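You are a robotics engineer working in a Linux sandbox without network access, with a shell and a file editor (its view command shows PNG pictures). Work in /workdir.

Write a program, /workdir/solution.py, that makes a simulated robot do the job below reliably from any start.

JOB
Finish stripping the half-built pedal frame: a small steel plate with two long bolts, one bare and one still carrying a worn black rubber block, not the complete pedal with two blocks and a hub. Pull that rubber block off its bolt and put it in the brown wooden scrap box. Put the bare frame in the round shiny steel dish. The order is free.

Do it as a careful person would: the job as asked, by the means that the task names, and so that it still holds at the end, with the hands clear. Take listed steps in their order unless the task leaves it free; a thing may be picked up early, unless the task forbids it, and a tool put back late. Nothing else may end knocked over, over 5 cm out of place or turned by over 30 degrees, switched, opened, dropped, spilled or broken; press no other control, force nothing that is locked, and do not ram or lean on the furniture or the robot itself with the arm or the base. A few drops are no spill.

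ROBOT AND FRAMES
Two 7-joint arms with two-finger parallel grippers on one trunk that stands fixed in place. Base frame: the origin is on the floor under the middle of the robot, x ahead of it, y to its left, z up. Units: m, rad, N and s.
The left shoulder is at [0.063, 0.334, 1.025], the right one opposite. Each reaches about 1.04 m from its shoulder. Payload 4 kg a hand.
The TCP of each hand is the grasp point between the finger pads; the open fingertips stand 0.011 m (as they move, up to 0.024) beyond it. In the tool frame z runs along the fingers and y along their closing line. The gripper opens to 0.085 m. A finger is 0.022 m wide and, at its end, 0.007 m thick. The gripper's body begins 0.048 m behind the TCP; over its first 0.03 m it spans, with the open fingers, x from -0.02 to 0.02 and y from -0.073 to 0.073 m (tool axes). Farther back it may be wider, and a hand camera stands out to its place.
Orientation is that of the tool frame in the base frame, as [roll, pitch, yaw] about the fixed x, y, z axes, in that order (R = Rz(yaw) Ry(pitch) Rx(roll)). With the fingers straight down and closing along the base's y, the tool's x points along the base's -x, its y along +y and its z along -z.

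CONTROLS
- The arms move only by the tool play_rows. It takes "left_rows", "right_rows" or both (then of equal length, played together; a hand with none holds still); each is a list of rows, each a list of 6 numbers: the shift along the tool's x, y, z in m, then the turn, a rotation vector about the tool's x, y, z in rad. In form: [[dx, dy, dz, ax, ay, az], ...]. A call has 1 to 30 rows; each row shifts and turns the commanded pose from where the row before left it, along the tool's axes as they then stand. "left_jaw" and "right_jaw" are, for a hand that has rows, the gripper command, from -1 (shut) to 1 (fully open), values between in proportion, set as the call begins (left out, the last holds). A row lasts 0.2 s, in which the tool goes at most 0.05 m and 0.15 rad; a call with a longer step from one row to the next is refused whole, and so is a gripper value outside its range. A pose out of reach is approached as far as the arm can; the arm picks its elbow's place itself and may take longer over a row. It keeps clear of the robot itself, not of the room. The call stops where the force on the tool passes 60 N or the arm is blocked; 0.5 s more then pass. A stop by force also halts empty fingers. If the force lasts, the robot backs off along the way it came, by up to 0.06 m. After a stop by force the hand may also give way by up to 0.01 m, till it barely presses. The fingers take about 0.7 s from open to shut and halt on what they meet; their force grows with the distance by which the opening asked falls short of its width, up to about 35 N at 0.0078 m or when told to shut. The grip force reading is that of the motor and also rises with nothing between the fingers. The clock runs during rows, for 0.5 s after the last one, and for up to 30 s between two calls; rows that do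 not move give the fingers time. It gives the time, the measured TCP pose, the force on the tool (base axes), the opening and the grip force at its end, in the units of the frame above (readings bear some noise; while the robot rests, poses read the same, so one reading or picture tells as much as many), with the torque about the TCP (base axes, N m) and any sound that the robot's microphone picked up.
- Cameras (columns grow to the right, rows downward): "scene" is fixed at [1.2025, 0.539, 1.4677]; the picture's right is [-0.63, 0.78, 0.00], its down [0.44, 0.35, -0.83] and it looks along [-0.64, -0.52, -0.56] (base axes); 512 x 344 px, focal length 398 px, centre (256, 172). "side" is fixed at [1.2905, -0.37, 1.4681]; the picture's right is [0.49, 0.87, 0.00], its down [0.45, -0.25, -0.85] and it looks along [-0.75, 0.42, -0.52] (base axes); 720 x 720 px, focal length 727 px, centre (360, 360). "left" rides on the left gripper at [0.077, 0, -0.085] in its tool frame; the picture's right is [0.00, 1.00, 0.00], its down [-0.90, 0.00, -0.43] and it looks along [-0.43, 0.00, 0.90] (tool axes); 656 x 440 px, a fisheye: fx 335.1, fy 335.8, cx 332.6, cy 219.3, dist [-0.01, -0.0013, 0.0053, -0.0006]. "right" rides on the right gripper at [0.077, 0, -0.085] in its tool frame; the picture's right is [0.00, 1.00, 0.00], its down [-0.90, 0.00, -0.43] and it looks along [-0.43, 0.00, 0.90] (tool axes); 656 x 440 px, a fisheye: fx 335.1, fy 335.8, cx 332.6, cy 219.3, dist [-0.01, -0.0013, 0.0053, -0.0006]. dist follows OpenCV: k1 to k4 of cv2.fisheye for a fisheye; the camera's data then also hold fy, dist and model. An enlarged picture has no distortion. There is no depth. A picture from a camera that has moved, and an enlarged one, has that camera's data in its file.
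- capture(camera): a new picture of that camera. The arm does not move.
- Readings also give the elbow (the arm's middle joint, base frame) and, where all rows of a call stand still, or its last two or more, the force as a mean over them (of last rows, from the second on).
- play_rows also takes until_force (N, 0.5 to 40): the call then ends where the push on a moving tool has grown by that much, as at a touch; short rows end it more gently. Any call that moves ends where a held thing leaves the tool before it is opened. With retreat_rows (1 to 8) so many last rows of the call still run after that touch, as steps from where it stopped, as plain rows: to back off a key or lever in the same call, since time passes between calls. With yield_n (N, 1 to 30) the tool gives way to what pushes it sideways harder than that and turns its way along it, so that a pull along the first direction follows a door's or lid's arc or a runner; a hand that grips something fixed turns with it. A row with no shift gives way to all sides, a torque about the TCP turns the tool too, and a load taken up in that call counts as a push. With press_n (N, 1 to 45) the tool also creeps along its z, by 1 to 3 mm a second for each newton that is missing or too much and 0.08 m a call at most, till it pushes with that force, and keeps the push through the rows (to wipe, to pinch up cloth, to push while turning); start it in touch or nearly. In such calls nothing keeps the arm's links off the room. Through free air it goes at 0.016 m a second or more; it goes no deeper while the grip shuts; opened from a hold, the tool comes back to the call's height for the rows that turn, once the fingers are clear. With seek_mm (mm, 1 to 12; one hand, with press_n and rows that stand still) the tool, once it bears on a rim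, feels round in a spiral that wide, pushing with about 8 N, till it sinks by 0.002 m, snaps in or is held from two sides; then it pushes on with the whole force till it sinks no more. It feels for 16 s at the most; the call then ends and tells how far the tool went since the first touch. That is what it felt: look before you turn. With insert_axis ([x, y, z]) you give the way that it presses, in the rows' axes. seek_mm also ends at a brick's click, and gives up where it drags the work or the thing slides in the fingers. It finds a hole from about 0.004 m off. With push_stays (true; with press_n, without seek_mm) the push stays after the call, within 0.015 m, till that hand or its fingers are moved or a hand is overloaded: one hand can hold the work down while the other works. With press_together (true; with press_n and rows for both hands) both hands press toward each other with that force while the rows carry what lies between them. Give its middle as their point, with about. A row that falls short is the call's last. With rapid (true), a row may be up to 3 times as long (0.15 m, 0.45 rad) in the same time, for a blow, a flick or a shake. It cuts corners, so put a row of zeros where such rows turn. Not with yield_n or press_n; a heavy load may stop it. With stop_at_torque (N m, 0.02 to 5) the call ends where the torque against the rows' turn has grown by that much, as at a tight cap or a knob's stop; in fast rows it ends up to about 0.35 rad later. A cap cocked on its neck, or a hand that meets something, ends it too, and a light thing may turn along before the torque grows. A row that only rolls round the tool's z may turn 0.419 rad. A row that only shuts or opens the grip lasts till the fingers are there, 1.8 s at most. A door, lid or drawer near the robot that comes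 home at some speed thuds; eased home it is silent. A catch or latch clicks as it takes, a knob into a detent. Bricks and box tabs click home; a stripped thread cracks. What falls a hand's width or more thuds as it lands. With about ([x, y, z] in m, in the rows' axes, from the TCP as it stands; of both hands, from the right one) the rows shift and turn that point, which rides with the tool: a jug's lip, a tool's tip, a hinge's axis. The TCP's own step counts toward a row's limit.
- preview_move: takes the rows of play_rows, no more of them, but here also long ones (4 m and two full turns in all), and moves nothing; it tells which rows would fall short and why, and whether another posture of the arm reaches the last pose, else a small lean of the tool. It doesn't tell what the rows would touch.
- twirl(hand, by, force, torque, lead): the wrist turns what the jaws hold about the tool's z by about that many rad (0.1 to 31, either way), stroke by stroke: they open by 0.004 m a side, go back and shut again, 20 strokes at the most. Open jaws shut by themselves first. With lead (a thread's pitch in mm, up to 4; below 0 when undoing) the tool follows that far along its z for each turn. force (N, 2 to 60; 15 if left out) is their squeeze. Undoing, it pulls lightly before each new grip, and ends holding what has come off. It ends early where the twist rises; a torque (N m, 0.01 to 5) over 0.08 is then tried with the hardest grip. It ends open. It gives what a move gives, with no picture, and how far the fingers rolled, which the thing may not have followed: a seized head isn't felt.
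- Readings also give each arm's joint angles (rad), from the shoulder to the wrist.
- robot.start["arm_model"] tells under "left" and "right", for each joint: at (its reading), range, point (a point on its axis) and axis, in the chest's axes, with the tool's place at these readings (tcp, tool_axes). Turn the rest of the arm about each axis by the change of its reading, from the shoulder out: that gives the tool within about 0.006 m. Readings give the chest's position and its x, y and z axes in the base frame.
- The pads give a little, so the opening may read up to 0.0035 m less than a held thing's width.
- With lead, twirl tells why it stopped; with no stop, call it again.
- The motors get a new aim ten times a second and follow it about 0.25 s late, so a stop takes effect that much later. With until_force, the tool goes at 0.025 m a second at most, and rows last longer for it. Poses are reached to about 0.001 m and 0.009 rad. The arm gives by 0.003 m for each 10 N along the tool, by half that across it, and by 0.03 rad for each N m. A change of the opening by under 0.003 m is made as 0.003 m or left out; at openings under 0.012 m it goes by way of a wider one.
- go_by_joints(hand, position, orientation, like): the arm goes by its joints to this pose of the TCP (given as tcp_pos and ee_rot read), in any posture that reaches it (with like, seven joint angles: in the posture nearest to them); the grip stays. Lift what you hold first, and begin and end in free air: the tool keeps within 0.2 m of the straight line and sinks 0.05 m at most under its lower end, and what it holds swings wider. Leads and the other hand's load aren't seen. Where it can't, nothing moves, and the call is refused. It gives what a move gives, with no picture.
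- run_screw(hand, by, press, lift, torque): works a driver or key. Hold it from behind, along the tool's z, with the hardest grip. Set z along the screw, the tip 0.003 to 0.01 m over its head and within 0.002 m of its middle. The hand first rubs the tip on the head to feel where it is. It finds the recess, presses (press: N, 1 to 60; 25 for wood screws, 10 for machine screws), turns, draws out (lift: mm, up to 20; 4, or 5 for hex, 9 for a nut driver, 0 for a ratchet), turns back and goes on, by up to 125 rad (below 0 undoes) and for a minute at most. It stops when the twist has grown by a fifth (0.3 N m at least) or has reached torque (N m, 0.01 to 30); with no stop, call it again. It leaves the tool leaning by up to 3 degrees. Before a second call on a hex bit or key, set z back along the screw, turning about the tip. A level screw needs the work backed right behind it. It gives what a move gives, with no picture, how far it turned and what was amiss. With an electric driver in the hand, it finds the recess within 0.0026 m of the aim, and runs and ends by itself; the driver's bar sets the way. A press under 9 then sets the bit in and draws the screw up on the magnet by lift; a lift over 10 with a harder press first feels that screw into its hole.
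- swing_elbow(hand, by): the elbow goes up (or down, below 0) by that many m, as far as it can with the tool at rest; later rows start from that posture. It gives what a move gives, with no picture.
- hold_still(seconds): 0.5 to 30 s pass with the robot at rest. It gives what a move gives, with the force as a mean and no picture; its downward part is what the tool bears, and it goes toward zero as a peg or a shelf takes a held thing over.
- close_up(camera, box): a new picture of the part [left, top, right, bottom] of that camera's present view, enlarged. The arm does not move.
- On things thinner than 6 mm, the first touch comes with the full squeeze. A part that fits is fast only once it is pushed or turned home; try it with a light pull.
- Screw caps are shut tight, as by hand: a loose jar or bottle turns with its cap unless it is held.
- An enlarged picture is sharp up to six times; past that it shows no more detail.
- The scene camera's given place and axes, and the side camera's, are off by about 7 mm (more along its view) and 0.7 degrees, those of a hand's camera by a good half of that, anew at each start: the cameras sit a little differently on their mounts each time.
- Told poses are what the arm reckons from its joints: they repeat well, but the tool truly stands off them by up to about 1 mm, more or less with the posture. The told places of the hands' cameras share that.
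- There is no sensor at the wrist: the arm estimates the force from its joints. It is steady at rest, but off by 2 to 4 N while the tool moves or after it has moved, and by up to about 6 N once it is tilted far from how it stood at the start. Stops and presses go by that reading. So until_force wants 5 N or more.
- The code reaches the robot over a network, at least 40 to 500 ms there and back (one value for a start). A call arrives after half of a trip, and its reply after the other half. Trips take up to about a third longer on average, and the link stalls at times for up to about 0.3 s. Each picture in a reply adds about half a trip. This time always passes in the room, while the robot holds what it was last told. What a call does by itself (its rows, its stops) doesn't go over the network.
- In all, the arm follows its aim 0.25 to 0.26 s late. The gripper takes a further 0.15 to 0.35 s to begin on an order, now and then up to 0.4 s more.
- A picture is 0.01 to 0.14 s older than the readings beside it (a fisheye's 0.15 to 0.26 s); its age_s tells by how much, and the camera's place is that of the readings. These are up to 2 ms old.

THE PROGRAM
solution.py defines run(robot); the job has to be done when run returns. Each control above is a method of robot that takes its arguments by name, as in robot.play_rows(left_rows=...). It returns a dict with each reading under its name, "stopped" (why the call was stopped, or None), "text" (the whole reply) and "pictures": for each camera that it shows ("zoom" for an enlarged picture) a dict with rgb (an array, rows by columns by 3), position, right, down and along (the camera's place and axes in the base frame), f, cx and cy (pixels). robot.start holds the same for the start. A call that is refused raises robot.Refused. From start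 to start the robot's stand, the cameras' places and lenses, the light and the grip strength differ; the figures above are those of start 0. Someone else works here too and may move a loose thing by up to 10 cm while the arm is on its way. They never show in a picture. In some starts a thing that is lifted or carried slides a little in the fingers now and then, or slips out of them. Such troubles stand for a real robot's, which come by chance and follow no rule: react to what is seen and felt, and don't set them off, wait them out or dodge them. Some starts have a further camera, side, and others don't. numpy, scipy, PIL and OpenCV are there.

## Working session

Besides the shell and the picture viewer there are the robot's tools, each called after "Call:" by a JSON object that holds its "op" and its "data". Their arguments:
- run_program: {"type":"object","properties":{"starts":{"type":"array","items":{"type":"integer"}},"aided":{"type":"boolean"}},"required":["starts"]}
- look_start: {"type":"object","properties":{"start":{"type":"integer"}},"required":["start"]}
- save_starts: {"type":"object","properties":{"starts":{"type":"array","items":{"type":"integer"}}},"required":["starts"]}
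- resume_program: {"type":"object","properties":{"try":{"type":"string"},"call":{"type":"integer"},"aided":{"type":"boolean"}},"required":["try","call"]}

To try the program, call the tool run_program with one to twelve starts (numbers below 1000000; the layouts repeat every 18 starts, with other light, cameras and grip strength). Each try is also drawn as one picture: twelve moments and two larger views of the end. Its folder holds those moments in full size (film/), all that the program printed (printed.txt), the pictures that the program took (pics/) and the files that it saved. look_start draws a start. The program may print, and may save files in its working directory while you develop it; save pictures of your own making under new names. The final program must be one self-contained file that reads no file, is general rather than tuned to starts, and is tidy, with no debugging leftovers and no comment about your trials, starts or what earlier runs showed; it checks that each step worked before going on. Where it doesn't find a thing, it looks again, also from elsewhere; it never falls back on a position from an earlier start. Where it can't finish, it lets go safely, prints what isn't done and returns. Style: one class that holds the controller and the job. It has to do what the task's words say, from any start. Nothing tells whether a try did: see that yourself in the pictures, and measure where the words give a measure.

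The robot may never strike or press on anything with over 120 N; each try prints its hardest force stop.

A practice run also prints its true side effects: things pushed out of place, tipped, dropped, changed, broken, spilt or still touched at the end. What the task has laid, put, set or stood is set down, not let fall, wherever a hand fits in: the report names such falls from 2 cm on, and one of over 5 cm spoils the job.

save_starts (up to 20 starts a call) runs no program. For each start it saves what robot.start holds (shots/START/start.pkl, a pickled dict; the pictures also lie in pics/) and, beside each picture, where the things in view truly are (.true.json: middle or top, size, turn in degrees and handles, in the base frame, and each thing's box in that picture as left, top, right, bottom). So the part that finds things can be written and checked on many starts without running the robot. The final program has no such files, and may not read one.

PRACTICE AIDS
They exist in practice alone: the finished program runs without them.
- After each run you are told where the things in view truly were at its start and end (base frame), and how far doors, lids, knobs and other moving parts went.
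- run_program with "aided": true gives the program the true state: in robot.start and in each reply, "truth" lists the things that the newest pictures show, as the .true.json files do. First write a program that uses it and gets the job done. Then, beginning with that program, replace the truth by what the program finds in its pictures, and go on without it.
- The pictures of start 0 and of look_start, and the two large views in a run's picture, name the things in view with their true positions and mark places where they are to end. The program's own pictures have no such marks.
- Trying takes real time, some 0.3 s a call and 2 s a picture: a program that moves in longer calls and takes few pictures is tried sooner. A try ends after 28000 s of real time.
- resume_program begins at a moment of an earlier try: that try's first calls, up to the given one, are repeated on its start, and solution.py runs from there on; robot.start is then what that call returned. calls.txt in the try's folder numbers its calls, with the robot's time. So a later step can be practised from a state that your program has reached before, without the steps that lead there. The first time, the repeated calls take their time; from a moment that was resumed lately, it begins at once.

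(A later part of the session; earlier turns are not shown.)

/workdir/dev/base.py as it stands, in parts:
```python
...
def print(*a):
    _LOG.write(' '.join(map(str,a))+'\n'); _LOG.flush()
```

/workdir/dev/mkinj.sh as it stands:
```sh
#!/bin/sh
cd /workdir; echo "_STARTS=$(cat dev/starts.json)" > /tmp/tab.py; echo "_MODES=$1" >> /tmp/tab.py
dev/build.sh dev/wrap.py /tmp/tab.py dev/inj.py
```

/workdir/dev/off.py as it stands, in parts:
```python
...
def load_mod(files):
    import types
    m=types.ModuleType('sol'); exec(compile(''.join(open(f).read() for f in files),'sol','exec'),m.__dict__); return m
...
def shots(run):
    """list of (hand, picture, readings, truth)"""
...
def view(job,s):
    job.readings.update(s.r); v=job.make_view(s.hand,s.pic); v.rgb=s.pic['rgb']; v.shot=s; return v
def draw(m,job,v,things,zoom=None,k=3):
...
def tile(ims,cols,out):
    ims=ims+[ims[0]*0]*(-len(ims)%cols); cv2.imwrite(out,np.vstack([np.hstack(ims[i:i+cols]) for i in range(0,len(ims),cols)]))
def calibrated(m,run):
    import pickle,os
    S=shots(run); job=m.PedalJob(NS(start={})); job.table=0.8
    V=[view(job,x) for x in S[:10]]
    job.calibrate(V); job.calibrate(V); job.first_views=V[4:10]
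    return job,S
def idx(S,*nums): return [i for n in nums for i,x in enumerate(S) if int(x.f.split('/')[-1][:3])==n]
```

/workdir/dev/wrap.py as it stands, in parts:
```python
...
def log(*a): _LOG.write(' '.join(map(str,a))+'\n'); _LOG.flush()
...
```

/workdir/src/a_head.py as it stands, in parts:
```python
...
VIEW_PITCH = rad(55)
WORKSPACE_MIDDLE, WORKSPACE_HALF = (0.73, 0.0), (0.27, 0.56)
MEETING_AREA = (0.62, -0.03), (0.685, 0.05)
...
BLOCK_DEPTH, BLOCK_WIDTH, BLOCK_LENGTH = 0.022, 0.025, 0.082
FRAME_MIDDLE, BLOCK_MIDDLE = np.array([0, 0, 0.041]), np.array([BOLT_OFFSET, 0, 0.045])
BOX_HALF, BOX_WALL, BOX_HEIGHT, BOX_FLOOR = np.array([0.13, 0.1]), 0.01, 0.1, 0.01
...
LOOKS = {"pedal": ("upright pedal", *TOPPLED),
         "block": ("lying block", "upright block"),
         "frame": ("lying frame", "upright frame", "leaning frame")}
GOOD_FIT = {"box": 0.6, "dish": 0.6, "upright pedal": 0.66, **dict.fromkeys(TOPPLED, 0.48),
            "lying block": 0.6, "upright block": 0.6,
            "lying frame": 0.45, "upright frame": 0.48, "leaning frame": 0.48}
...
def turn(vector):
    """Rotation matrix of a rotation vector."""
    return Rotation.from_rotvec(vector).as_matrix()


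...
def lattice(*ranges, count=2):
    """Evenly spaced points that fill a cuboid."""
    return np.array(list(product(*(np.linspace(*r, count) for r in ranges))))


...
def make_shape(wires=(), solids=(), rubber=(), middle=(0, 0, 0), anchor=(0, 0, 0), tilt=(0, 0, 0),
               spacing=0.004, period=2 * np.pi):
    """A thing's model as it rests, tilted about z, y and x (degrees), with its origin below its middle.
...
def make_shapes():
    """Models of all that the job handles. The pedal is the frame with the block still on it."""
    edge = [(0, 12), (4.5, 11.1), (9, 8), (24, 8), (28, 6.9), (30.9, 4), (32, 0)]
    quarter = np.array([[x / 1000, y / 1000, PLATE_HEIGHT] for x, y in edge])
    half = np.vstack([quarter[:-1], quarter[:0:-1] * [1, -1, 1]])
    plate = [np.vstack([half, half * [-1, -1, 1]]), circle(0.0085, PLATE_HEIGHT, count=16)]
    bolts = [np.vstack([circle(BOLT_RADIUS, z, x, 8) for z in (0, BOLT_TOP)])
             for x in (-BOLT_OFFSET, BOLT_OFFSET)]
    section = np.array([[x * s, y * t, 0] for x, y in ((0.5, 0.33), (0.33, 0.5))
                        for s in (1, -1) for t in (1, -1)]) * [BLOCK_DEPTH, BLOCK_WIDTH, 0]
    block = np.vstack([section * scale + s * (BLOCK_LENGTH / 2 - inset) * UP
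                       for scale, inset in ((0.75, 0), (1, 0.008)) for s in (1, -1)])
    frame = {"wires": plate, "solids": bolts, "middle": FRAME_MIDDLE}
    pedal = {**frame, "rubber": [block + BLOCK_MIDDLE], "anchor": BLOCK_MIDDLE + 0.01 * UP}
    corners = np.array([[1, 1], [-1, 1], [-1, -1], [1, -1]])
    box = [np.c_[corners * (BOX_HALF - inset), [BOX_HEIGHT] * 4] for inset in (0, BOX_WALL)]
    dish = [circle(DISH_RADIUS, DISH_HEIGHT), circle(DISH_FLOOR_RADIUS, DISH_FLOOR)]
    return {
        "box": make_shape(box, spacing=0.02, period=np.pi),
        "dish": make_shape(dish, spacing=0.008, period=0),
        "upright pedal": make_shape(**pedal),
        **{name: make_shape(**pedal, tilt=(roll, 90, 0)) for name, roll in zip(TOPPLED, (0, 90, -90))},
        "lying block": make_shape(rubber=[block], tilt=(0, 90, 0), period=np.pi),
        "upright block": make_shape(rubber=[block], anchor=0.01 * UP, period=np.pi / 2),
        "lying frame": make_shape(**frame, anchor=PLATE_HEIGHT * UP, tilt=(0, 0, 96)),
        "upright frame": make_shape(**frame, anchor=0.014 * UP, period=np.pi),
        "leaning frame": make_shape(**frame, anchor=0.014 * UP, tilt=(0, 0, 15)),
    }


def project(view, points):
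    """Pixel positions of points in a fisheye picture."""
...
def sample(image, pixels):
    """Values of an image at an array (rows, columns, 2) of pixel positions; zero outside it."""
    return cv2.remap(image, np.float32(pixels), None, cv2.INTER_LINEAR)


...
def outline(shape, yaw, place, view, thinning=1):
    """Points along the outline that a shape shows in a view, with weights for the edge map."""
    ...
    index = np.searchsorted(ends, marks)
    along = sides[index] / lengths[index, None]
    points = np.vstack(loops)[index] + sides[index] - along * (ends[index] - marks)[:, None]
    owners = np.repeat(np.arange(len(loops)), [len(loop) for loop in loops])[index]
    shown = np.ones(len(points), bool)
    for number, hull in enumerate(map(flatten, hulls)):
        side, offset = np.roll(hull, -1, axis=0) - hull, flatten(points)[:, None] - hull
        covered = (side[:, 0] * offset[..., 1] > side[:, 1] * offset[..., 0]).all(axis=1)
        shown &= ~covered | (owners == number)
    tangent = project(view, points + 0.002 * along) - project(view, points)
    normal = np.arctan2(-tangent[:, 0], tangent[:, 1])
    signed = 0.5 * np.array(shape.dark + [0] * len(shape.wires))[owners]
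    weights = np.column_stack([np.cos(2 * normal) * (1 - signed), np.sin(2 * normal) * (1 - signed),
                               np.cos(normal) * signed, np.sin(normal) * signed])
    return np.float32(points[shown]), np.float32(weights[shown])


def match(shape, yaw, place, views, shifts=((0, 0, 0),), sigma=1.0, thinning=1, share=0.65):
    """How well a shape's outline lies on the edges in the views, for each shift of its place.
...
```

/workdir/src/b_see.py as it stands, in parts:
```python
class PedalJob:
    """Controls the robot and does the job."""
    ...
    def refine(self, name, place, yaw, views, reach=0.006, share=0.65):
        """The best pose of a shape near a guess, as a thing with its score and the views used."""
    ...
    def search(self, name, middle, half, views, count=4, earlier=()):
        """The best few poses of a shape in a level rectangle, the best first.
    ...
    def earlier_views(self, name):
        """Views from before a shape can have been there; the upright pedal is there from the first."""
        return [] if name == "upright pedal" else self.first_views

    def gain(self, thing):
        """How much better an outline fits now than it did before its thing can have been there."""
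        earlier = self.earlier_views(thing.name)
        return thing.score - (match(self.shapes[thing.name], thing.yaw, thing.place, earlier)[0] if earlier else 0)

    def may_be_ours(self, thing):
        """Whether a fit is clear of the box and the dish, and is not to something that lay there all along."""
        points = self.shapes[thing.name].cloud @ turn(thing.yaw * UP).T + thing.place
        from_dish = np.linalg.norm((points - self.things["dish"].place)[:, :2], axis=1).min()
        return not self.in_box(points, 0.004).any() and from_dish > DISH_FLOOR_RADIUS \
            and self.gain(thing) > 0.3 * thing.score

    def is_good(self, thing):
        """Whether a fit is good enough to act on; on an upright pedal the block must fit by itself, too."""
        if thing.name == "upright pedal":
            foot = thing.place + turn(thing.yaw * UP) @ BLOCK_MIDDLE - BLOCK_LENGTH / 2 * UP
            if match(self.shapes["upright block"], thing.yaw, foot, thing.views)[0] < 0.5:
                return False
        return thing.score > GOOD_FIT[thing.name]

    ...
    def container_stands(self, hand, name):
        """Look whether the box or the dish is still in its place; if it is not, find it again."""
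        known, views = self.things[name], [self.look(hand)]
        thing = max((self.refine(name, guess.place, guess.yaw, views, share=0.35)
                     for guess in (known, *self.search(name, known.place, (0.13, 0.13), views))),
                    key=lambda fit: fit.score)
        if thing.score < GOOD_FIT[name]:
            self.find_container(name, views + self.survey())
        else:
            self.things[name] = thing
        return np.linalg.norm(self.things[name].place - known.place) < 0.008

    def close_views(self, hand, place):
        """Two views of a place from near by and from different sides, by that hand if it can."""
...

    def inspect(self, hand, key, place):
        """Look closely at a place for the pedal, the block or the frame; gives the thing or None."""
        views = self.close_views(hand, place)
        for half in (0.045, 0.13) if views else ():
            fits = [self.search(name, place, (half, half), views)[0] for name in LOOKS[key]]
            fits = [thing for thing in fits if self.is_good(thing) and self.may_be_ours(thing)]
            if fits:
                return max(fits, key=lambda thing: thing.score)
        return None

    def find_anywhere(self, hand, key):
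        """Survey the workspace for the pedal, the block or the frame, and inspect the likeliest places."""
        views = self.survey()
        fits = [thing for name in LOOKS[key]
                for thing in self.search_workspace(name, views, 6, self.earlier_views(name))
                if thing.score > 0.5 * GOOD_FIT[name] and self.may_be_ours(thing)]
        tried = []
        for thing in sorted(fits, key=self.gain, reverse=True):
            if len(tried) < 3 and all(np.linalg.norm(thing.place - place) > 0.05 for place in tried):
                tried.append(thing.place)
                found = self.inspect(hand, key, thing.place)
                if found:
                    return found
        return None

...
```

```bash
cd /workdir && cat dev/off.py; ls runs/038_start0/pics | grep png | tr '\n' ' '; wc -l runs/038_start0/truth.jsonl; for d in runs/0[23]*; do n=$(ls $d/pics 2>/dev/null | grep -c png); [ $n -gt 0 ] && echo -n "$d:$n "; done; echo; sed -n 1,40p dev/t28.py
```

```text
import json,glob,sys,time,numpy as np,cv2
from types import SimpleNamespace as NS
np.set_printoptions(precision=4,suppress=True,linewidth=200)
def load_mod(files):
    import types
    m=types.ModuleType('sol'); exec(compile(''.join(open(f).read() for f in files),'sol','exec'),m.__dict__); return m
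def pic(f):
    d=json.load(open(f[:-4]+'.json')); d['rgb']=cv2.imread(f)[...,::-1].copy(); return d
def shots(run):
    """list of (hand, picture, readings, truth)"""
    fs=sorted(f for f in glob.glob(run+'/pics/*.png') if f.endswith(('left.png','right.png')))
    L=[json.loads(l) for l in open(run+'/truth.jsonl')]
    out=[]; 
    recs=[L[0],L[0]]+[l for l in L[1:] if l['cams'][0] in('left','right')]
    for f,l in zip(fs,recs):
        out.append(NS(hand='left' if f.endswith('left.png') else 'right',pic=pic(f),r=l['r'],truth={t['name']:t for t in (l['truth'] or []) if t['name']!='rubber block' or t['centre'][0]<0.98},f=f))
    return out
def view(job,s):
    job.readings.update(s.r); v=job.make_view(s.hand,s.pic); v.rgb=s.pic['rgb']; v.shot=s; return v
def draw(m,job,v,things,zoom=None,k=3):
    im=cv2.resize(v.rgb[...,::-1],None,fx=k,fy=k,interpolation=cv2.INTER_CUBIC)
    c=cv2.resize(v.clear,None,fx=k,fy=k); im[c<0.5]=(im[c<0.5]*0.6+np.array([40,0,0])).astype(np.uint8)
    for t in things:
        P,w=m.outline(job.shapes[t.name],t.yaw,t.place,v,0.5)
        for u in (m.project(v,P)+0.5)*k-0.5: cv2.circle(im,tuple(int(round(a)) for a in u),1,(0,0,255),-1)
    if zoom:
        u=(m.project(v,things[0].place+[0,0,0.04])*k).astype(int); im=np.pad(im,((zoom,zoom),(zoom,zoom),(0,0)))
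        u=np.clip(u,0,[656*k,440*k]); im=im[u[1]:u[1]+2*zoom,u[0]:u[0]+2*zoom]
    return im
def tile(ims,cols,out):
    ims=ims+[ims[0]*0]*(-len(ims)%cols); cv2.imwrite(out,np.vstack([np.hstack(ims[i:i+cols]) for i in range(0,len(ims),cols)]))
def calibrated(m,run):
    import pickle,os
    S=shots(run); job=m.PedalJob(NS(start={})); job.table=0.8
    V=[view(job,x) for x in S[:10]]
    job.calibrate(V); job.calibrate(V); job.first_views=V[4:10]
    return job,S
def idx(S,*nums): return [i for n in nums for i,x in enumerate(S) if int(x.f.split('/')[-1][:3])==n]
000_left.png 000_right.png 000_scene.png 000_side.png 007_left.png 008_right.png 011_left.png 014_left.png 020_left.png 025_right.png 028_right.png 033_right.png 042_right.png 050_right.png 058_right.png 076_left.png 105_left.png 125_left.png 130_left.png 138_right.png 144_right.png 151_right.png 188_right.png 200_right.png 206_right.png 227_right.png 234_right.png 240_right.png 253_right.png 260_right.png 266_right.png 279_right.png 285_right.png 292_right.png 306_right.png 312_right.png 319_right.png 331_right.png 337_right.png 344_right.png 357_right.png 364_right.png 370_right.png 384_right.png 390_right.png 400_left.png 411_right.png 418_right.png 427_left.png 439_right.png 445_right.png 455_left.png 49 runs/038_start0/truth.jsonl
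runs/038_start0:52 runs/038_start1:27 runs/038_start2:27 runs/038_start3:30 runs/038_start5:30 runs/038_start6:33 
import sys; sys.path.insert(0,'dev')
from off import *
import copy
m=load_mod(['src/a_head.py','src/b_see.py','src/c_job.py'])
for run in sys.argv[1:]:
    job,S=calibrated(m,run)
    job.find_container('box',job.first_views); job.find_container('dish',job.first_views)
    true=copy.copy(job.things)
    def nosurvey(): raise m.Setback('survey')
    job.survey=nosurvey
    for name,hand,i in (('box','right',14),('box','right',15),('dish','left',16)):
        if S[i].hand!=hand: print('skip',run,i); continue
        v=view(job,S[i]); job.look=lambda h:v
        out=[]; t0=time.time()
        for d in ((0,0),(0,-0.05),(0,0.05),(0.05,0),(-0.05,0),(0,-0.025),(0,0.095),(0,-0.095),(0.07,0.07)):
            job.things[name]=NS(**{**vars(true[name]),'place':true[name].place+[*d,0]})
            try:
                ok=job.container_stands(hand,name); t=job.things[name]
                out.append(f"{'T' if ok else 'F'}{1000*np.linalg.norm(t.place-true[name].place):.0f}/{t.score:.2f}")
            except m.Setback: out.append('survey')
        print(run[5:],name,i,' '.join(out),f"{(time.time()-t0)/9:.1f}s",flush=True)
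```

```bash
cd /workdir && cat > dev/t30.py <<'E'
import sys; sys.path.insert(0,'dev')
from off import *
m=load_mod(['src/a_head.py','src/b_see.py','src/c_job.py'])
ims=[]
for run,nums,fit in (('runs/038_start0',(227,234,240),((0.7044,0.1755),-6)),('runs/038_start2',None,((0.6505,-0.1041),38))):
    job,S=calibrated(m,run)
    I=idx(S,*nums) if nums else [19,20,21]
    for i in I:
        v=view(job,S[i]); print(S[i].f)
        ims.append(draw(m,job,v,[NS(name='lying block',place=np.r_[fit[0],0.8],yaw=np.radians(fit[1]))],zoom=220,k=3))
tile(ims,3,'/tmp/a.png')
E
python dev/t30.py
```

```text
runs/038_start0/pics/227_right.png
runs/038_start0/pics/234_right.png
runs/038_start0/pics/240_right.png
runs/038_start2/pics/151_right.png
runs/038_start2/pics/156_right.png
runs/038_start2/pics/164_right.png
```

View /tmp/a.png

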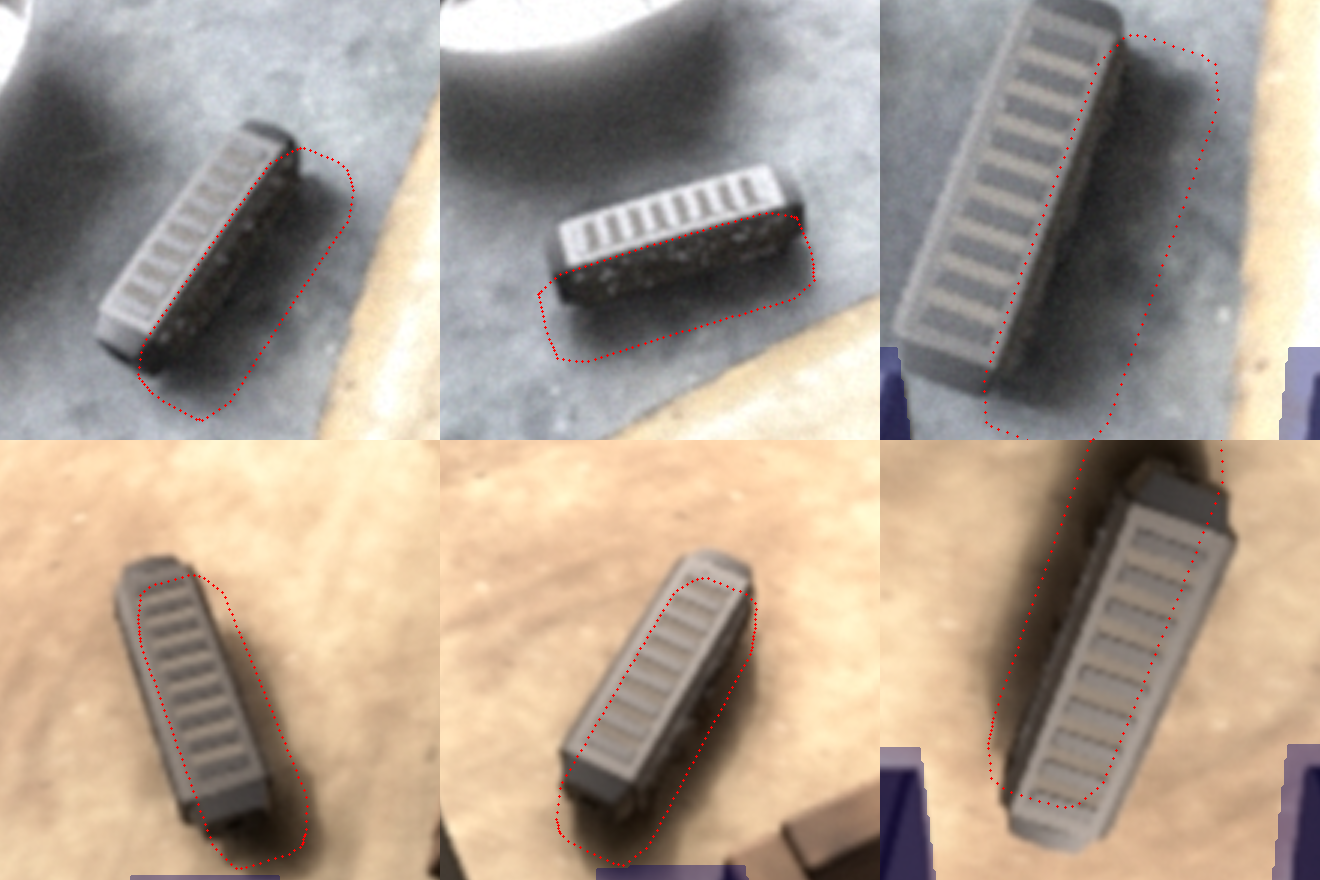

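```bash
cd /workdir && cat > dev/blk.py <<'E'
# data set of views of the lying block: (job, two inspect views, last view or None, true centre, logged yaw)
import sys,re,pickle,os; sys.path.insert(0,'dev')
from off import *
def cases(m,run):
    cache=f'/tmp/cal_{os.path.basename(run)}.pkl'
    S=shots(run)
    if os.path.exists(cache):
        job=m.PedalJob(NS(start={})); job.camera_error,job.table=pickle.load(open(cache,'rb')); job.first_views=[view(job,x) for x in S[4:10]]
    else:
        job,S=calibrated(m,run); pickle.dump((job.camera_error,job.table),open(cache,'wb'))
    L=[json.loads(l) for l in open(run+'/truth.jsonl')]; T=[0,0]+[l['t'] for l in L[1:] if l['cams'][0] in('left','right')]
    out=[]
    for l in open(run+'/log.txt'):
        g=re.match(r'\d+ (\d+)s inspect \w+ block -> <lying block \[(.*?)\] (-?\d+) s=([\d.]+)',l)
        if not g: continue
        i=max(k for k,t in enumerate(T) if t<int(g[1])+0.6)
        if 'rubber block' not in S[i].truth: continue
        c=np.array(S[i].truth['rubber block']['centre']); last=None
        if i+1<len(S) and 'rubber block' in S[i+1].truth and np.linalg.norm(np.array(S[i+1].truth['rubber block']['centre'])-c)<0.002 and np.linalg.norm(np.array(S[i+1].r[S[i+1].hand+'_tcp_pos'])-c)<0.115: last=view(job,S[i+1])
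        out.append(NS(job=job,run=run,n=i,views=[view(job,S[i-1]),view(job,S[i])],last=last,centre=c,yaw=np.radians(int(g[3])),truth=S[i].truth['rubber block']))
    return out
E
cat > dev/t31.py <<'E'
import sys; sys.path.insert(0,'dev')
from blk import *
m=load_mod(['src/a_head.py','src/b_see.py','src/c_job.py'])
ims=[]
for run in sorted(glob.glob('runs/038_*')):
    C=[c for c in cases(m,run) if c.last]
    for c in C[:2]:
        a,b=np.meshgrid(np.arange(-0.05,0.05,0.00025),np.arange(-0.02,0.02,0.00025))
        P=np.dstack([a,b,0*a])@m.turn(c.yaw*m.UP).T+[*c.centre[:2],2*c.centre[2]-0.8]
        im=m.sample(c.last.rgb[...,::-1].copy(),m.project(c.last,P))
        for k in range(0,400,40): im[:8,k]=(0,0,255)
        for k in range(0,160,40): im[k,:8]=(0,0,255)
        ims.append(im); print(run,c.centre,c.truth.get('size'))
tile(ims,3,'/tmp/a.png')
E
python dev/t31.py
```

```text
runs/038_start0 [ 0.816 -0.001  0.811] [0.022, 0.025, 0.082]
runs/038_start0 [0.726 0.1   0.811] [0.022, 0.025, 0.082]
runs/038_start1 [ 0.707 -0.122  0.811] [0.022, 0.025, 0.082]
runs/038_start1 [0.67  0.05  0.811] [0.022, 0.025, 0.082]
runs/038_start2 [ 0.655 -0.094  0.811] [0.022, 0.025, 0.082]
runs/038_start3 [ 0.743 -0.033  0.811] [0.022, 0.025, 0.082]
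runs/038_start3 [0.86  0.057 0.812] [0.022, 0.025, 0.082]
runs/038_start5 [ 0.799 -0.07   0.811] [0.022, 0.025, 0.082]
runs/038_start5 [0.716 0.05  0.811] [0.022, 0.025, 0.082]
runs/038_start6 [0.795 0.031 0.811] [0.022, 0.025, 0.082]
runs/038_start6 [0.843 0.144 0.811] [0.022, 0.025, 0.082]
```

View /tmp/a.png

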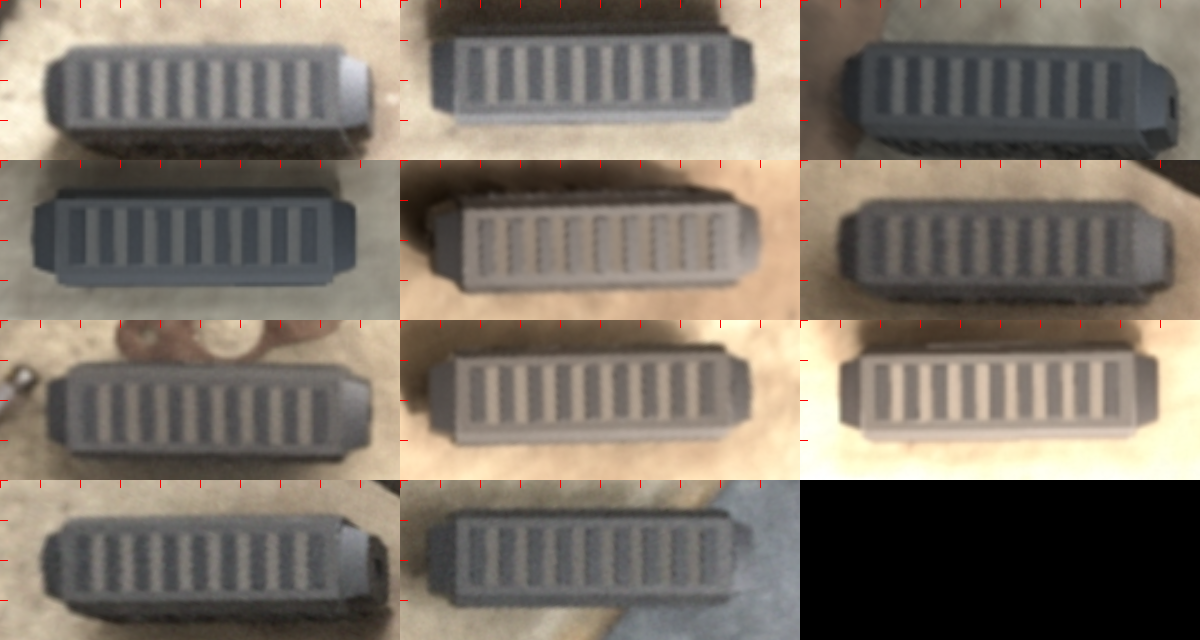

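```bash
cd /workdir && python - <<'E'
def sub(f,a,b):
    s=open(f).read(); assert s.count(a)==1,(f,a,s.count(a)); open(f,'w').write(s.replace(a,b))
sub('src/a_head.py',"        shown &= ~covered | (owners == number)\n","        shown &= ~covered | (owners == number) | (points[:, 2] > solids[number][:, 2].max() - 1e-4)\n")
E
cat > dev/t32.py <<'E'
import sys; sys.path.insert(0,'dev')
from blk import *
m=load_mod(['src/a_head.py','src/b_see.py','src/c_job.py'])
sec=np.array([[x*s,y*t,0] for x,y in ((0.5,0.33),(0.33,0.5)) for s in (1,-1) for t in (1,-1)])*[0.022,0.025,0]
block=np.vstack([sec*sc+s*(0.041-i)*m.UP for sc,i in ((0.75,0),(1,0.008)) for s in (1,-1)])
cor=np.array([[1,1],[-1,1],[-1,-1],[1,-1]])
def rect(w,l,z=0): return np.c_[[-0.011]*4,cor*[w/2,l/2]+[0,z]]
face=rect(0.0195,0.069)
def gro(ks): return [rect(0.0138,0.0036,k*0.00727) for k in ks]
V={'now':[], 'face':[face],'f+3':[face]+gro((-4,0,4)),'f+5':[face]+gro((-4,-2,0,2,4)),'f+9':[face]+gro(range(-4,5)),'5':gro((-4,-2,0,2,4))}
SH={k:m.make_shape(w,rubber=[block],tilt=(0,90,0),period=np.pi) for k,w in V.items()}
print(SH['face'].wires[0][:,2], list(V))
for run in sys.argv[1:]:
    for c in cases(m,run):
        row=f"{run[9:]:8s}{c.n:3d} "
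        for k,sh in SH.items():
            c.job.shapes['lying block']=sh
            t=c.job.search('lying block',np.r_[c.centre[:2]+[0.007,-0.012],c.job.table],(0.045,0.045),c.views)[0]
            e=1000*np.linalg.norm(t.place[:2]-c.centre[:2]); s='    '
            if c.last: s=f"{c.job.refine(t.name,t.place,t.yaw,[c.last],0.004,share=0.45).score:.2f}"
            row+=f"| {e:2.0f} {t.score:.2f} {s} "
        print(row,flush=True)
E
(python dev/t32.py runs/038_start0 runs/038_start1 > /tmp/o1 &  python dev/t32.py runs/038_start[2356] > /tmp/o2; wait); cat /tmp/o1; tail -n +2 /tmp/o2
```

```text
[0.022 0.022 0.022 0.022] ['now', 'face', 'f+3', 'f+5', 'f+9', '5']
start0   18 |  3 0.86 0.85 |  3 0.92 0.93 |  3 0.83 0.92 |  3 0.79 0.92 |  3 0.72 0.93 |  3 0.68 0.90 
start0   21 |  3 0.90 0.73 |  3 0.93 0.84 |  3 0.84 0.87 |  3 0.79 0.88 |  3 0.73 0.91 |  3 0.71 0.75 
start0   24 | 23 0.81 0.64 | 23 0.74 0.55 |  2 0.60 0.68 |  2 0.59 0.71 |  2 0.58 0.77 | 22 0.44 0.32 
start0   27 | 23 0.65 0.63 | 23 0.70 0.51 |  2 0.61 0.67 |  2 0.61 0.70 |  2 0.61 0.75 |  4 0.49 0.65 
start0   30 | 22 0.58 0.51 | 23 0.70 0.47 |  1 0.60 0.71 |  2 0.60 0.74 |  2 0.58 0.78 |  4 0.47 0.68 
start0   33 | 22 0.60 0.53 | 23 0.66 0.43 |  2 0.61 0.73 |  2 0.61 0.76 |  2 0.60 0.80 |  3 0.52 0.67 
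start0   36 | 22 0.64 0.64 | 23 0.69 0.50 |  2 0.63 0.67 |  2 0.63 0.70 |  2 0.63 0.75 |  3 0.52 0.68 
start0   39 | 22 0.66 0.60 | 24 0.72 0.55 |  2 0.63 0.72 |  2 0.63 0.75 |  2 0.62 0.78 |  4 0.53 0.71 
start0   42 | 22 0.70 0.62 | 24 0.73 0.48 |  3 0.61 0.74 |  3 0.61 0.77 |  3 0.60 0.80 |  4 0.53 0.64 
start0   45 | 22 0.76 0.63 | 23 0.74 0.47 | 24 0.60 0.32 |  2 0.60 0.78 |  2 0.60 0.81 |  4 0.53 0.75 
start0   48 | 22 0.74 0.53 | 23 0.75 0.50 |  2 0.64 0.73 |  2 0.64 0.75 |  2 0.63 0.80 |  4 0.56 0.73 
start1   18 |  2 0.85 1.13 |  3 0.76 0.99 |  3 0.75 0.96 |  3 0.75 0.96 |  3 0.76 0.98 |  3 0.81 1.07 
start1   21 |  2 1.09 1.03 |  2 1.03 0.96 |  2 0.93 0.96 |  2 0.87 0.98 |  2 0.80 0.98 |  2 0.84 1.02 
start2   18 |  1 0.70      |  1 0.75      |  1 0.70      |  1 0.67      |  1 0.64      |  2 0.63      
start2   20 |  0 0.75 0.70 |  0 0.79 0.84 |  0 0.74 0.80 |  0 0.72 0.76 |  0 0.69 0.70 |  0 0.68 0.62 
start3   18 |  4 0.71 1.09 |  4 0.69 0.92 |  4 0.63 0.89 |  4 0.61 0.89 |  4 0.58 0.91 |  4 0.57 0.99 
start3   21 |  1 0.69 0.81 |  0 0.66 0.76 |  0 0.63 0.79 |  0 0.62 0.81 |  0 0.61 0.84 |  1 0.62 0.87 
start3   24 |  2 0.84 0.74 |  3 0.81 0.83 |  3 0.77 0.83 |  2 0.75 0.87 |  2 0.75 0.88 |  2 0.75 0.82 
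start5   18 |  2 0.93 0.68 |  2 0.89 0.87 |  2 0.78 0.87 |  2 0.74 0.89 |  2 0.70 0.90 |  2 0.73 0.80 
start5   21 |  1 0.89 0.69 |  1 0.91 0.90 |  1 0.80 0.93 |  1 0.77 0.94 |  1 0.73 0.95 |  1 0.70 0.82 
start5   24 |  5 0.90 0.70 |  0 0.83 0.73 |  1 0.68 0.64 |  1 0.60 0.59 |  1 0.48 0.50 |  2 0.55 0.50 
start6   18 |  1 1.02 1.02 |  1 1.00 0.94 |  1 0.88 0.92 |  1 0.84 0.93 |  1 0.77 0.94 |  1 0.77 0.99 
start6   21 |  1 1.04 0.99 |  2 0.94 1.02 |  2 0.86 0.98 |  2 0.82 0.98 |  2 0.79 0.95 |  2 0.85 0.96 
start6   24 |  1 0.91 0.78 |  1 0.94 0.94 |  1 0.87 0.92 |  1 0.84 0.95 |  1 0.79 0.94 |  1 0.77 0.84 
start6   27 |  1 1.01 0.85 |  1 0.98 0.89 |  1 0.89 0.89 |  0 0.84 0.90 |  0 0.78 0.91 |  1 0.81 0.87 
```

```bash
cd /workdir && python - <<'E'
s=open('dev/t32.py').read()
i=s.index("print(SH[")
s=s[:i]+'''
for run in sys.argv[1:]:
    C=cases(m,run)
    for c in (C if len(C)<6 else C[:3]+C[4::3]+C[9:10]):
        row=f"{run[9:]:8s}{c.n:3d} "
        p=np.r_[c.centre[:2]+[0.03,-0.042],c.job.table]
        for k in ('f+5','f+9'):
            c.job.shapes['lying block']=SH[k]
            T=c.job.search('lying block',p,(0.13,0.13),c.views,8)
            E=[1000*np.linalg.norm(t.place[:2]-c.centre[:2]) for t in T]
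            F=[(e,t) for e,t in zip(E,T) if e>8]
            t4=c.job.search('lying block',p,(0.13,0.13),c.views)[0]
            row+=f"| {E[0]:2.0f} {T[0].score:.2f} (4: {1000*np.linalg.norm(t4.place[:2]-c.centre[:2]):2.0f}) false {F[0][0]:3.0f} {F[0][1].score:.2f} "
        u=c.job.search('upright block',p,(0.13,0.13),c.views)[0]
        print(row,f"| up {u.score:.2f} g{c.job.gain(u):.2f}",flush=True)
'''
open('dev/t33.py','w').write(s)
E
(python dev/t33.py runs/038_start0 runs/038_start[12] > /tmp/o1 &  python dev/t33.py runs/038_start[356] > /tmp/o2; wait); cat /tmp/o1 /tmp/o2
```

```text
start0   18 |  3 0.79 (4:  3) false  23 0.51 |  3 0.72 (4:  3) false 112 0.42  | up 0.39 g0.31
start0   21 |  3 0.79 (4:  3) false  24 0.48 |  3 0.73 (4:  3) false  19 0.45  | up 0.51 g0.45
start0   24 |  2 0.59 (4:  2) false  23 0.52 |  2 0.58 (4:  2) false  23 0.41  | up 0.25 g0.26
start0   30 |  2 0.60 (4:  2) false  23 0.50 |  2 0.58 (4:  2) false  23 0.36  | up 0.36 g0.31
start0   39 |  2 0.63 (4:  2) false  25 0.51 |  2 0.62 (4:  2) false  14 0.46  | up 0.37 g0.33
start0   48 |  2 0.64 (4:  2) false  23 0.50 |  2 0.63 (4:  2) false  23 0.38  | up 0.38 g0.30
start0   45 |  2 0.60 (4:  2) false  22 0.50 |  2 0.60 (4:  2) false  10 0.45  | up 0.37 g0.33
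start1   18 |  3 0.75 (4:  3) false 168 0.37 |  3 0.76 (4:  3) false  35 0.40  | up 0.35 g0.23
start1   21 |  2 0.87 (4:  2) false  21 0.52 |  2 0.80 (4:  2) false  21 0.50  | up 0.43 g0.45
start2   18 |  1 0.67 (4:  1) false  25 0.38 |  1 0.64 (4:  1) false  24 0.36  | up 0.31 g0.23
start2   20 |  0 0.72 (4:  0) false  11 0.53 |  0 0.69 (4:  0) false  11 0.53  | up 0.49 g0.51
start3   18 |  4 0.61 (4:  4) false 167 0.33 |  4 0.58 (4:  4) false 187 0.32  | up 0.43 g0.32
start3   21 |  0 0.62 (4:  0) false 160 0.27 |  0 0.61 (4:  0) false 164 0.23  | up 0.31 g0.33
start3   24 |  2 0.75 (4:  2) false  20 0.46 |  2 0.75 (4:  2) false  17 0.51  | up 0.43 g0.39
start5   18 |  2 0.74 (4:  2) false 136 0.44 |  2 0.70 (4:  2) false  20 0.47  | up 0.45 g0.52
start5   21 |  1 0.77 (4:  1) false  22 0.49 |  1 0.73 (4:  1) false  21 0.48  | up 0.47 g0.41
start5   24 |  1 0.60 (4:  1) false 137 0.29 |  1 0.48 (4:  1) false 196 0.23  | up 0.38 g0.21
start6   18 |  1 0.84 (4:  1) false  23 0.56 |  1 0.77 (4:  1) false 134 0.41  | up 0.41 g0.24
start6   21 |  2 0.82 (4:  2) false  38 0.43 |  2 0.79 (4:  2) false  38 0.43  | up 0.52 g0.57
start6   24 |  1 0.84 (4:  1) false 108 0.35 |  1 0.79 (4:  1) false 111 0.28  | up 0.44 g0.47
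start6   27 |  1 0.84 (4:  1) false  22 0.49 |  1 0.78 (4:  1) false  15 0.54  | up 0.46 g0.46
```

```bash
cd /workdir && python - <<'E'
def sub(f,a,b):
    s=open(f).read(); assert s.count(a)==1,(f,a,s.count(a)); open(f,'w').write(s.replace(a,b))
A,B='src/a_head.py','src/b_see.py'
sub(A,"FRAME_MIDDLE, BLOCK_MIDDLE =","TREAD_HALF, GROOVE_HALF, GROOVE_PITCH = (0.0098, 0.0345), (0.0069, 0.0018), 0.00727\nFRAME_MIDDLE, BLOCK_MIDDLE =")
sub(A,"    box = [np.c_[corners","""    tread = [corners * TREAD_HALF, *(corners * GROOVE_HALF + [0, i * GROOVE_PITCH] for i in range(-3, 4))]
    tread = [np.c_[[-BLOCK_DEPTH / 2] * 4, loop] for loop in tread]
    box = [np.c_[corners""")
sub(A,'"lying block": make_shape(rubber','"lying block": make_shape(tread, rubber')
sub(A,'"lying block": 0.6,','"lying block": 0.45,')
sub(B,'''        for half in (0.045, 0.13) if views else ():
            fits = [self.search(name, place, (half, half), views)[0] for name in LOOKS[key]]
            fits = [thing for thing in fits if self.is_good(thing) and self.may_be_ours(thing)]
            if fits:
                return max(fits, key=lambda thing: thing.score)
        return None
''','''        fits = [thing for name in LOOKS[key] if views for thing in self.search(name, place, NEARBY, views, 6)
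                if self.is_good(thing) and self.may_be_ours(thing)]
        return max(fits, key=lambda thing: thing.score, default=None)
''')
s=open(B).read(); print(s.count('(0.13, 0.13)')); open(B,'w').write(s.replace('(0.13, 0.13)','NEARBY'))
sub(A,"WORKSPACE_MIDDLE, WORKSPACE_HALF = (0.73, 0.0), (0.27, 0.56)","WORKSPACE_MIDDLE, WORKSPACE_HALF, NEARBY = (0.73, 0.0), (0.27, 0.56), (0.13, 0.13)")
E
cat > dev/t34.py <<'E'
import sys; sys.path.insert(0,'dev')
from blk import *
m=load_mod(['src/a_head.py','src/b_see.py','src/c_job.py'])
for run in sys.argv[1:]:
    C=cases(m,run); job=C[0].job; S=shots(run); ped=np.array(S[10].truth['pedal frame']['centre'])*[1,1,0]+[0,0,job.table]
    job.things={'box':NS(name='box',place=ped+[0.015,-0.35,0],yaw=np.pi/2),'dish':NS(name='dish',place=ped+[0.005,0.25,0],yaw=0)}
    V=[view(job,S[10]),view(job,S[11])]; t0=time.process_time()
    F=[t for n in m.LOOKS['pedal'] for t in job.search(n,ped,m.NEARBY,V,6) if job.may_be_ours(t)]; F.sort(key=lambda t:-t.score)
    o=[t for t in F if t.name!='upright pedal' or np.linalg.norm(t.place-ped)>0.008][0]
    print(run[9:],F[0].name,f"{1000*np.linalg.norm(F[0].place-ped):.0f} {np.degrees(F[0].yaw):.0f} {F[0].score:.2f} next {o.name} {o.score:.2f} cpu {time.process_time()-t0:.0f}")
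    for c in (C if len(C)<6 else C[:3]+C[4::3]+C[9:10]):
        job.close_views=lambda *a:c.views; row=f"   {c.n:3d} "
        for d in ((0.03,-0.04),(-0.145,0.0),(0,0.15),(0,-0.15),(0.2,0)):
            t=job.inspect('right','block',np.r_[c.centre[:2]+d,job.table])
            row+=f"| {1000*np.linalg.norm(t.place[:2]-c.centre[:2]):3.0f} {t.score:.2f} " if t else '|     -    '
        print(row,flush=True)
E
(python dev/t34.py runs/038_start0 runs/038_start[12] > /tmp/o1 &  python dev/t34.py runs/038_start[356] > /tmp/o2; wait); cat /tmp/o1 /tmp/o2
```

```text
2
start0 upright pedal 1 90 0.83 next upright pedal 0.45 cpu 6
    18 |   3 0.77 |   7 0.62 |     -    |  15 0.57 |     -    
    21 |   3 0.76 |   9 0.63 |     -    |     -    |     -    
    24 |   2 0.60 |   5 0.46 | 227 0.48 |     -    |     -    
    30 |   2 0.60 |   8 0.48 |     -    |     -    | 332 0.55 
    39 |   2 0.64 |   8 0.54 |     -    |     -    | 312 0.54 
    48 |   3 0.65 |   9 0.53 |     -    |     -    | 291 0.49 
    45 |   2 0.60 |     -    |     -    |     -    | 296 0.51 
start1 upright pedal 3 90 0.91 next upright pedal 0.49 cpu 6
    18 |   3 0.78 | 270 0.62 |  12 0.61 |     -    |     -    
    21 |   2 0.83 |   9 0.69 |     -    |     -    | 333 0.52 
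start2 upright pedal 0 90 0.85 next upright pedal 0.45 cpu 5
    18 |   1 0.67 |  12 0.52 |     -    |     -    |     -    
    20 |   0 0.71 | 258 0.64 |  18 0.52 |  18 0.54 |     -    
start3 upright pedal 4 90 0.84 next upright pedal 0.47 cpu 6
    18 |   4 0.61 |     -    |  12 0.46 |  14 0.53 |     -    
    21 |   0 0.63 |     -    |     -    |  11 0.50 |     -    
    24 |   3 0.76 |   9 0.68 |     -    |     -    | 333 0.46 
start5 upright pedal 3 89 0.80 next upright pedal 0.45 cpu 5
    18 |   2 0.72 |   9 0.65 |     -    |     -    |     -    
    21 |   1 0.77 |   8 0.65 |     -    |     -    |     -    
    24 |   1 0.52 |     -    |     -    |     -    |     -    
start6 upright pedal 1 90 0.90 next upright pedal 0.48 cpu 5
    18 |   1 0.81 |   6 0.65 |     -    |     -    |     -    
    21 |   2 0.81 |  23 0.60 |  17 0.52 |  12 0.70 | 213 0.53 
    24 |   1 0.83 |  22 0.59 |     -    |  18 0.63 | 227 0.54 
    27 |   0 0.82 |   7 0.65 |     -    |     -    | 335 0.46 
```

```bash
cd /workdir && cat > dev/t35.py <<'E'
import sys; sys.path.insert(0,'dev')
from blk import *
m=load_mod(['src/a_head.py','src/b_see.py','src/c_job.py'])
ims=[]
for st,L in ((0,((24,(0,0.15)),(30,(0.2,0)))),(1,((18,(-0.145,0)),(21,(0.2,0)))),(2,((20,(-0.145,0)),)),(6,((21,(0.2,0)),))):
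    run=f'runs/038_start{st}'
    C=cases(m,run); job=C[0].job; S=shots(run); ped=np.array(S[10].truth['pedal frame']['centre'])*[1,1,0]+[0,0,job.table]
    job.things={'box':NS(name='box',place=ped+[0.015,-0.35,0],yaw=np.pi/2),'dish':NS(name='dish',place=ped+[0.005,0.25,0],yaw=0)}
    for n,d in L:
        c=[c for c in C if c.n==n][0]; job.close_views=lambda *a:c.views
        t=job.inspect('right','block',np.r_[c.centre[:2]+d,job.table])
        seen=[round(float(m.sample(v.clear,m.project(v,m.outline(job.shapes[t.name],t.yaw,t.place,v)[0])[None]).mean()),2) for v in c.views+job.first_views]
        print(st,n,t.name,t.place,round(np.degrees(t.yaw)),f"{t.score:.2f} gain {job.gain(t):.2f}",seen)
        ims+=[draw(m,job,v,[t],zoom=150,k=2) for v in c.views]
tile(ims,4,'/tmp/a.png')
E
python dev/t35.py
```

```text
0 24 lying block [0.7858 0.4117 0.8   ] 107 0.48 gain 0.25 [1.0, 0.09, 1.0, 0.82, 0.0, 1.0, 1.0, 1.0]
0 30 lying block [1.0511 0.1379 0.8   ] 55 0.55 gain 0.21 [0.27, 1.0, 0.23, 1.0, 1.0, 1.0, 0.56, 1.0]
1 18 upright block [ 0.4394 -0.1589  0.8008] -21 0.62 gain 0.65 [0.0, 0.86, 0.0, 1.0, 1.0, 1.0, 0.0, 0.71]
1 21 lying block [1.0007 0.0849 0.8008] 55 0.52 gain 0.16 [0.06, 1.0, 1.0, 1.0, 1.0, 1.0, 1.0, 1.0]
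2 20 upright block [ 0.4055 -0.1585  0.7999] 1 0.64 gain 0.68 [0.0, 1.0, 0.0, 0.81, 1.0, 0.0, 0.0, 0.96]
6 21 lying block [1.0561 0.1367 0.7997] 57 0.53 gain 0.19 [1.0, 1.0, 0.11, 1.0, 1.0, 0.98, 0.56, 1.0]
```

View /tmp/a.png

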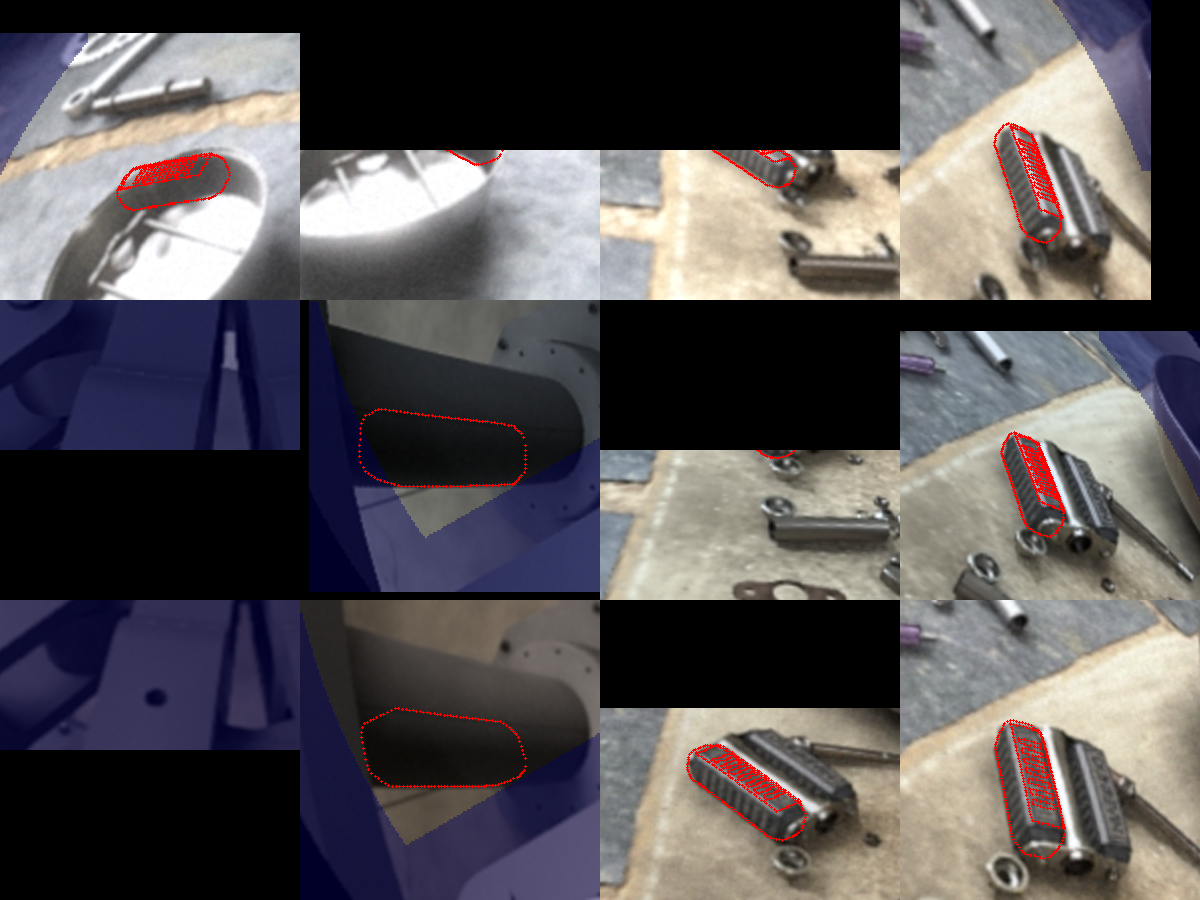

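```bash
cd /workdir && cat > dev/t36.py <<'E'
import sys; sys.path.insert(0,'dev')
from blk import *
m=load_mod(['src/a_head.py','src/b_see.py','src/c_job.py'])
for run in sorted(glob.glob('runs/038_*')):
    C=cases(m,run); job=C[0].job; S=shots(run); ped=np.array(S[10].truth['pedal frame']['centre'])*[1,1,0]+[0,0,job.table]
    sh=np.c_[m.lattice((-0.1,0.2),(-0.17,0.14),count=20),np.zeros(400)]; row=''
    for n in ('lying block','upright block','pedal on its block','pedal on its left','lying frame','leaning frame'):
        sc=np.array([m.match(job.shapes[n],a,ped,job.first_views,sh) for a in np.arange(0,6.28,0.3)])
        row+=f"{n[:3]}{n[-5:]} {np.percentile(sc,99):.2f}/{sc.max():.2f} "
    # the complete pedal
    cp=ped+[0.338,0.036,0]; T=[job.search('lying block',cp,(0.05,0.05),c.views,3) for c in C[:4]]
    T=[t for x in T for t in x if t.score>0.42]
    print(run[9:],row,'| complete:',' '.join(f"{t.score:.2f}/{t.score-job.gain(t):.2f}" for t in T),flush=True)
E
python dev/t36.py
```

```text
start0 lyiblock 0.09/0.23 uprblock 0.17/0.33 pedblock 0.13/0.31 ped left 0.14/0.30 lyiframe 0.17/0.30 leaframe 0.13/0.22  | complete: 0.44/0.33 0.47/0.34 0.47/0.34 0.53/0.33
start1 lyiblock 0.08/0.22 uprblock 0.16/0.43 pedblock 0.12/0.27 ped left 0.13/0.26 lyiframe 0.17/0.35 leaframe 0.15/0.24  | complete: 0.52/0.36
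start2 lyiblock 0.08/0.20 uprblock 0.15/0.33 pedblock 0.12/0.25 ped left 0.13/0.25 lyiframe 0.16/0.27 leaframe 0.13/0.21  | complete: 
start3 lyiblock 0.08/0.21 uprblock 0.14/0.39 pedblock 0.12/0.29 ped left 0.14/0.28 lyiframe 0.17/0.30 leaframe 0.13/0.21  | complete: 0.48/0.36 0.51/0.36
start5 lyiblock 0.08/0.20 uprblock 0.14/0.34 pedblock 0.11/0.25 ped left 0.13/0.28 lyiframe 0.16/0.27 leaframe 0.13/0.23  | complete: 0.46/0.32
start6 lyiblock 0.08/0.22 uprblock 0.13/0.32 pedblock 0.12/0.27 ped left 0.13/0.27 lyiframe 0.16/0.33 leaframe 0.13/0.21  | complete: 0.53/0.34 0.54/0.33 0.53/0.35
```

```bash
cd /workdir && python - <<'E'
def sub(f,a,b):
    s=open(f).read(); assert s.count(a)==1,(f,a,s.count(a)); open(f,'w').write(s.replace(a,b))
A,B='src/a_head.py','src/b_see.py'
sub(B,'''    def gain(self, thing):
        """How much better an outline fits now than it did before its thing can have been there."""
        earlier = self.earlier_views(thing.name)
        return thing.score - (match(self.shapes[thing.name], thing.yaw, thing.place, earlier)[0] if earlier else 0)
''','''    def earlier_score(self, thing):
        """How well an outline fitted in its place before its thing can have been there."""
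        earlier = self.earlier_views(thing.name)
        return match(self.shapes[thing.name], thing.yaw, thing.place, earlier)[0] if earlier else 0
''')
sub(B,"and self.gain(thing) > 0.3 * thing.score","and self.earlier_score(thing) < 0.6 * min(thing.score, GOOD_FIT[thing.name])")
sub(B,"sorted(fits, key=self.gain, reverse=True)","sorted(fits, key=lambda fit: self.earlier_score(fit) - fit.score)")
s=open(B).read(); i=s.index("    def inspect("); j=s.index("    def find_anywhere(")
s=s[:i]+'''    def inspect(self, hand, key, place):
        """Look closely round a place for the pedal, the block or the frame; gives the thing or None.

        What shows up away from the middle of the pictures is looked at again.
        """
        for _ in range(3):
            views = self.close_views(hand, place)
            fits = [fit for name in LOOKS[key] if views for fit in self.search(name, place, NEARBY, views, 6)
                    if self.is_good(fit) and self.may_be_ours(fit)]
            thing = max(fits, key=lambda fit: fit.score, default=None)
            if not thing or np.linalg.norm(thing.place - place) < 0.06:
                return thing
            place = thing.place
        return None

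'''+s[j:]
open(B,'w').write(s)
E
grep -n "gain" src/*.py | grep -v again; (python - <<'E'
import re
s=open('/workdir/dev/inj.py').read(); print(re.findall(r"mode[^ ]*==?'[A-Z]",s))
E
); grep -h MODE runs/033_*/log.txt
dev/mkinj.sh "{0:'A(0,58,(0.72,0.20,0))',7:'A',8:'A',9:'A',10:'C',11:'I',12:'E',13:'T(30,0.0,0.0)',14:'T(100,0.03,0.02)',15:'A',16:'G',17:'S'}" && echo built
```

```text
["mode[:1]=='A", "mode=='C", "mode=='I", "mode=='J", "mode=='K", "mode[:1]=='M", "mode=='E", "mode=='F", "mode=='S", "mode=='G", "mode=='H", "mode[:2]=='A", "mode[:1]=='T", "mode=='L"]
MODE T(0,0.0,0.0) 1
MODE T(-25,-0.06,-0.04) 2
MODE T(20,-0.02,-0.04) 3
MODE T(45,0.02,-0.02) 4
built
```

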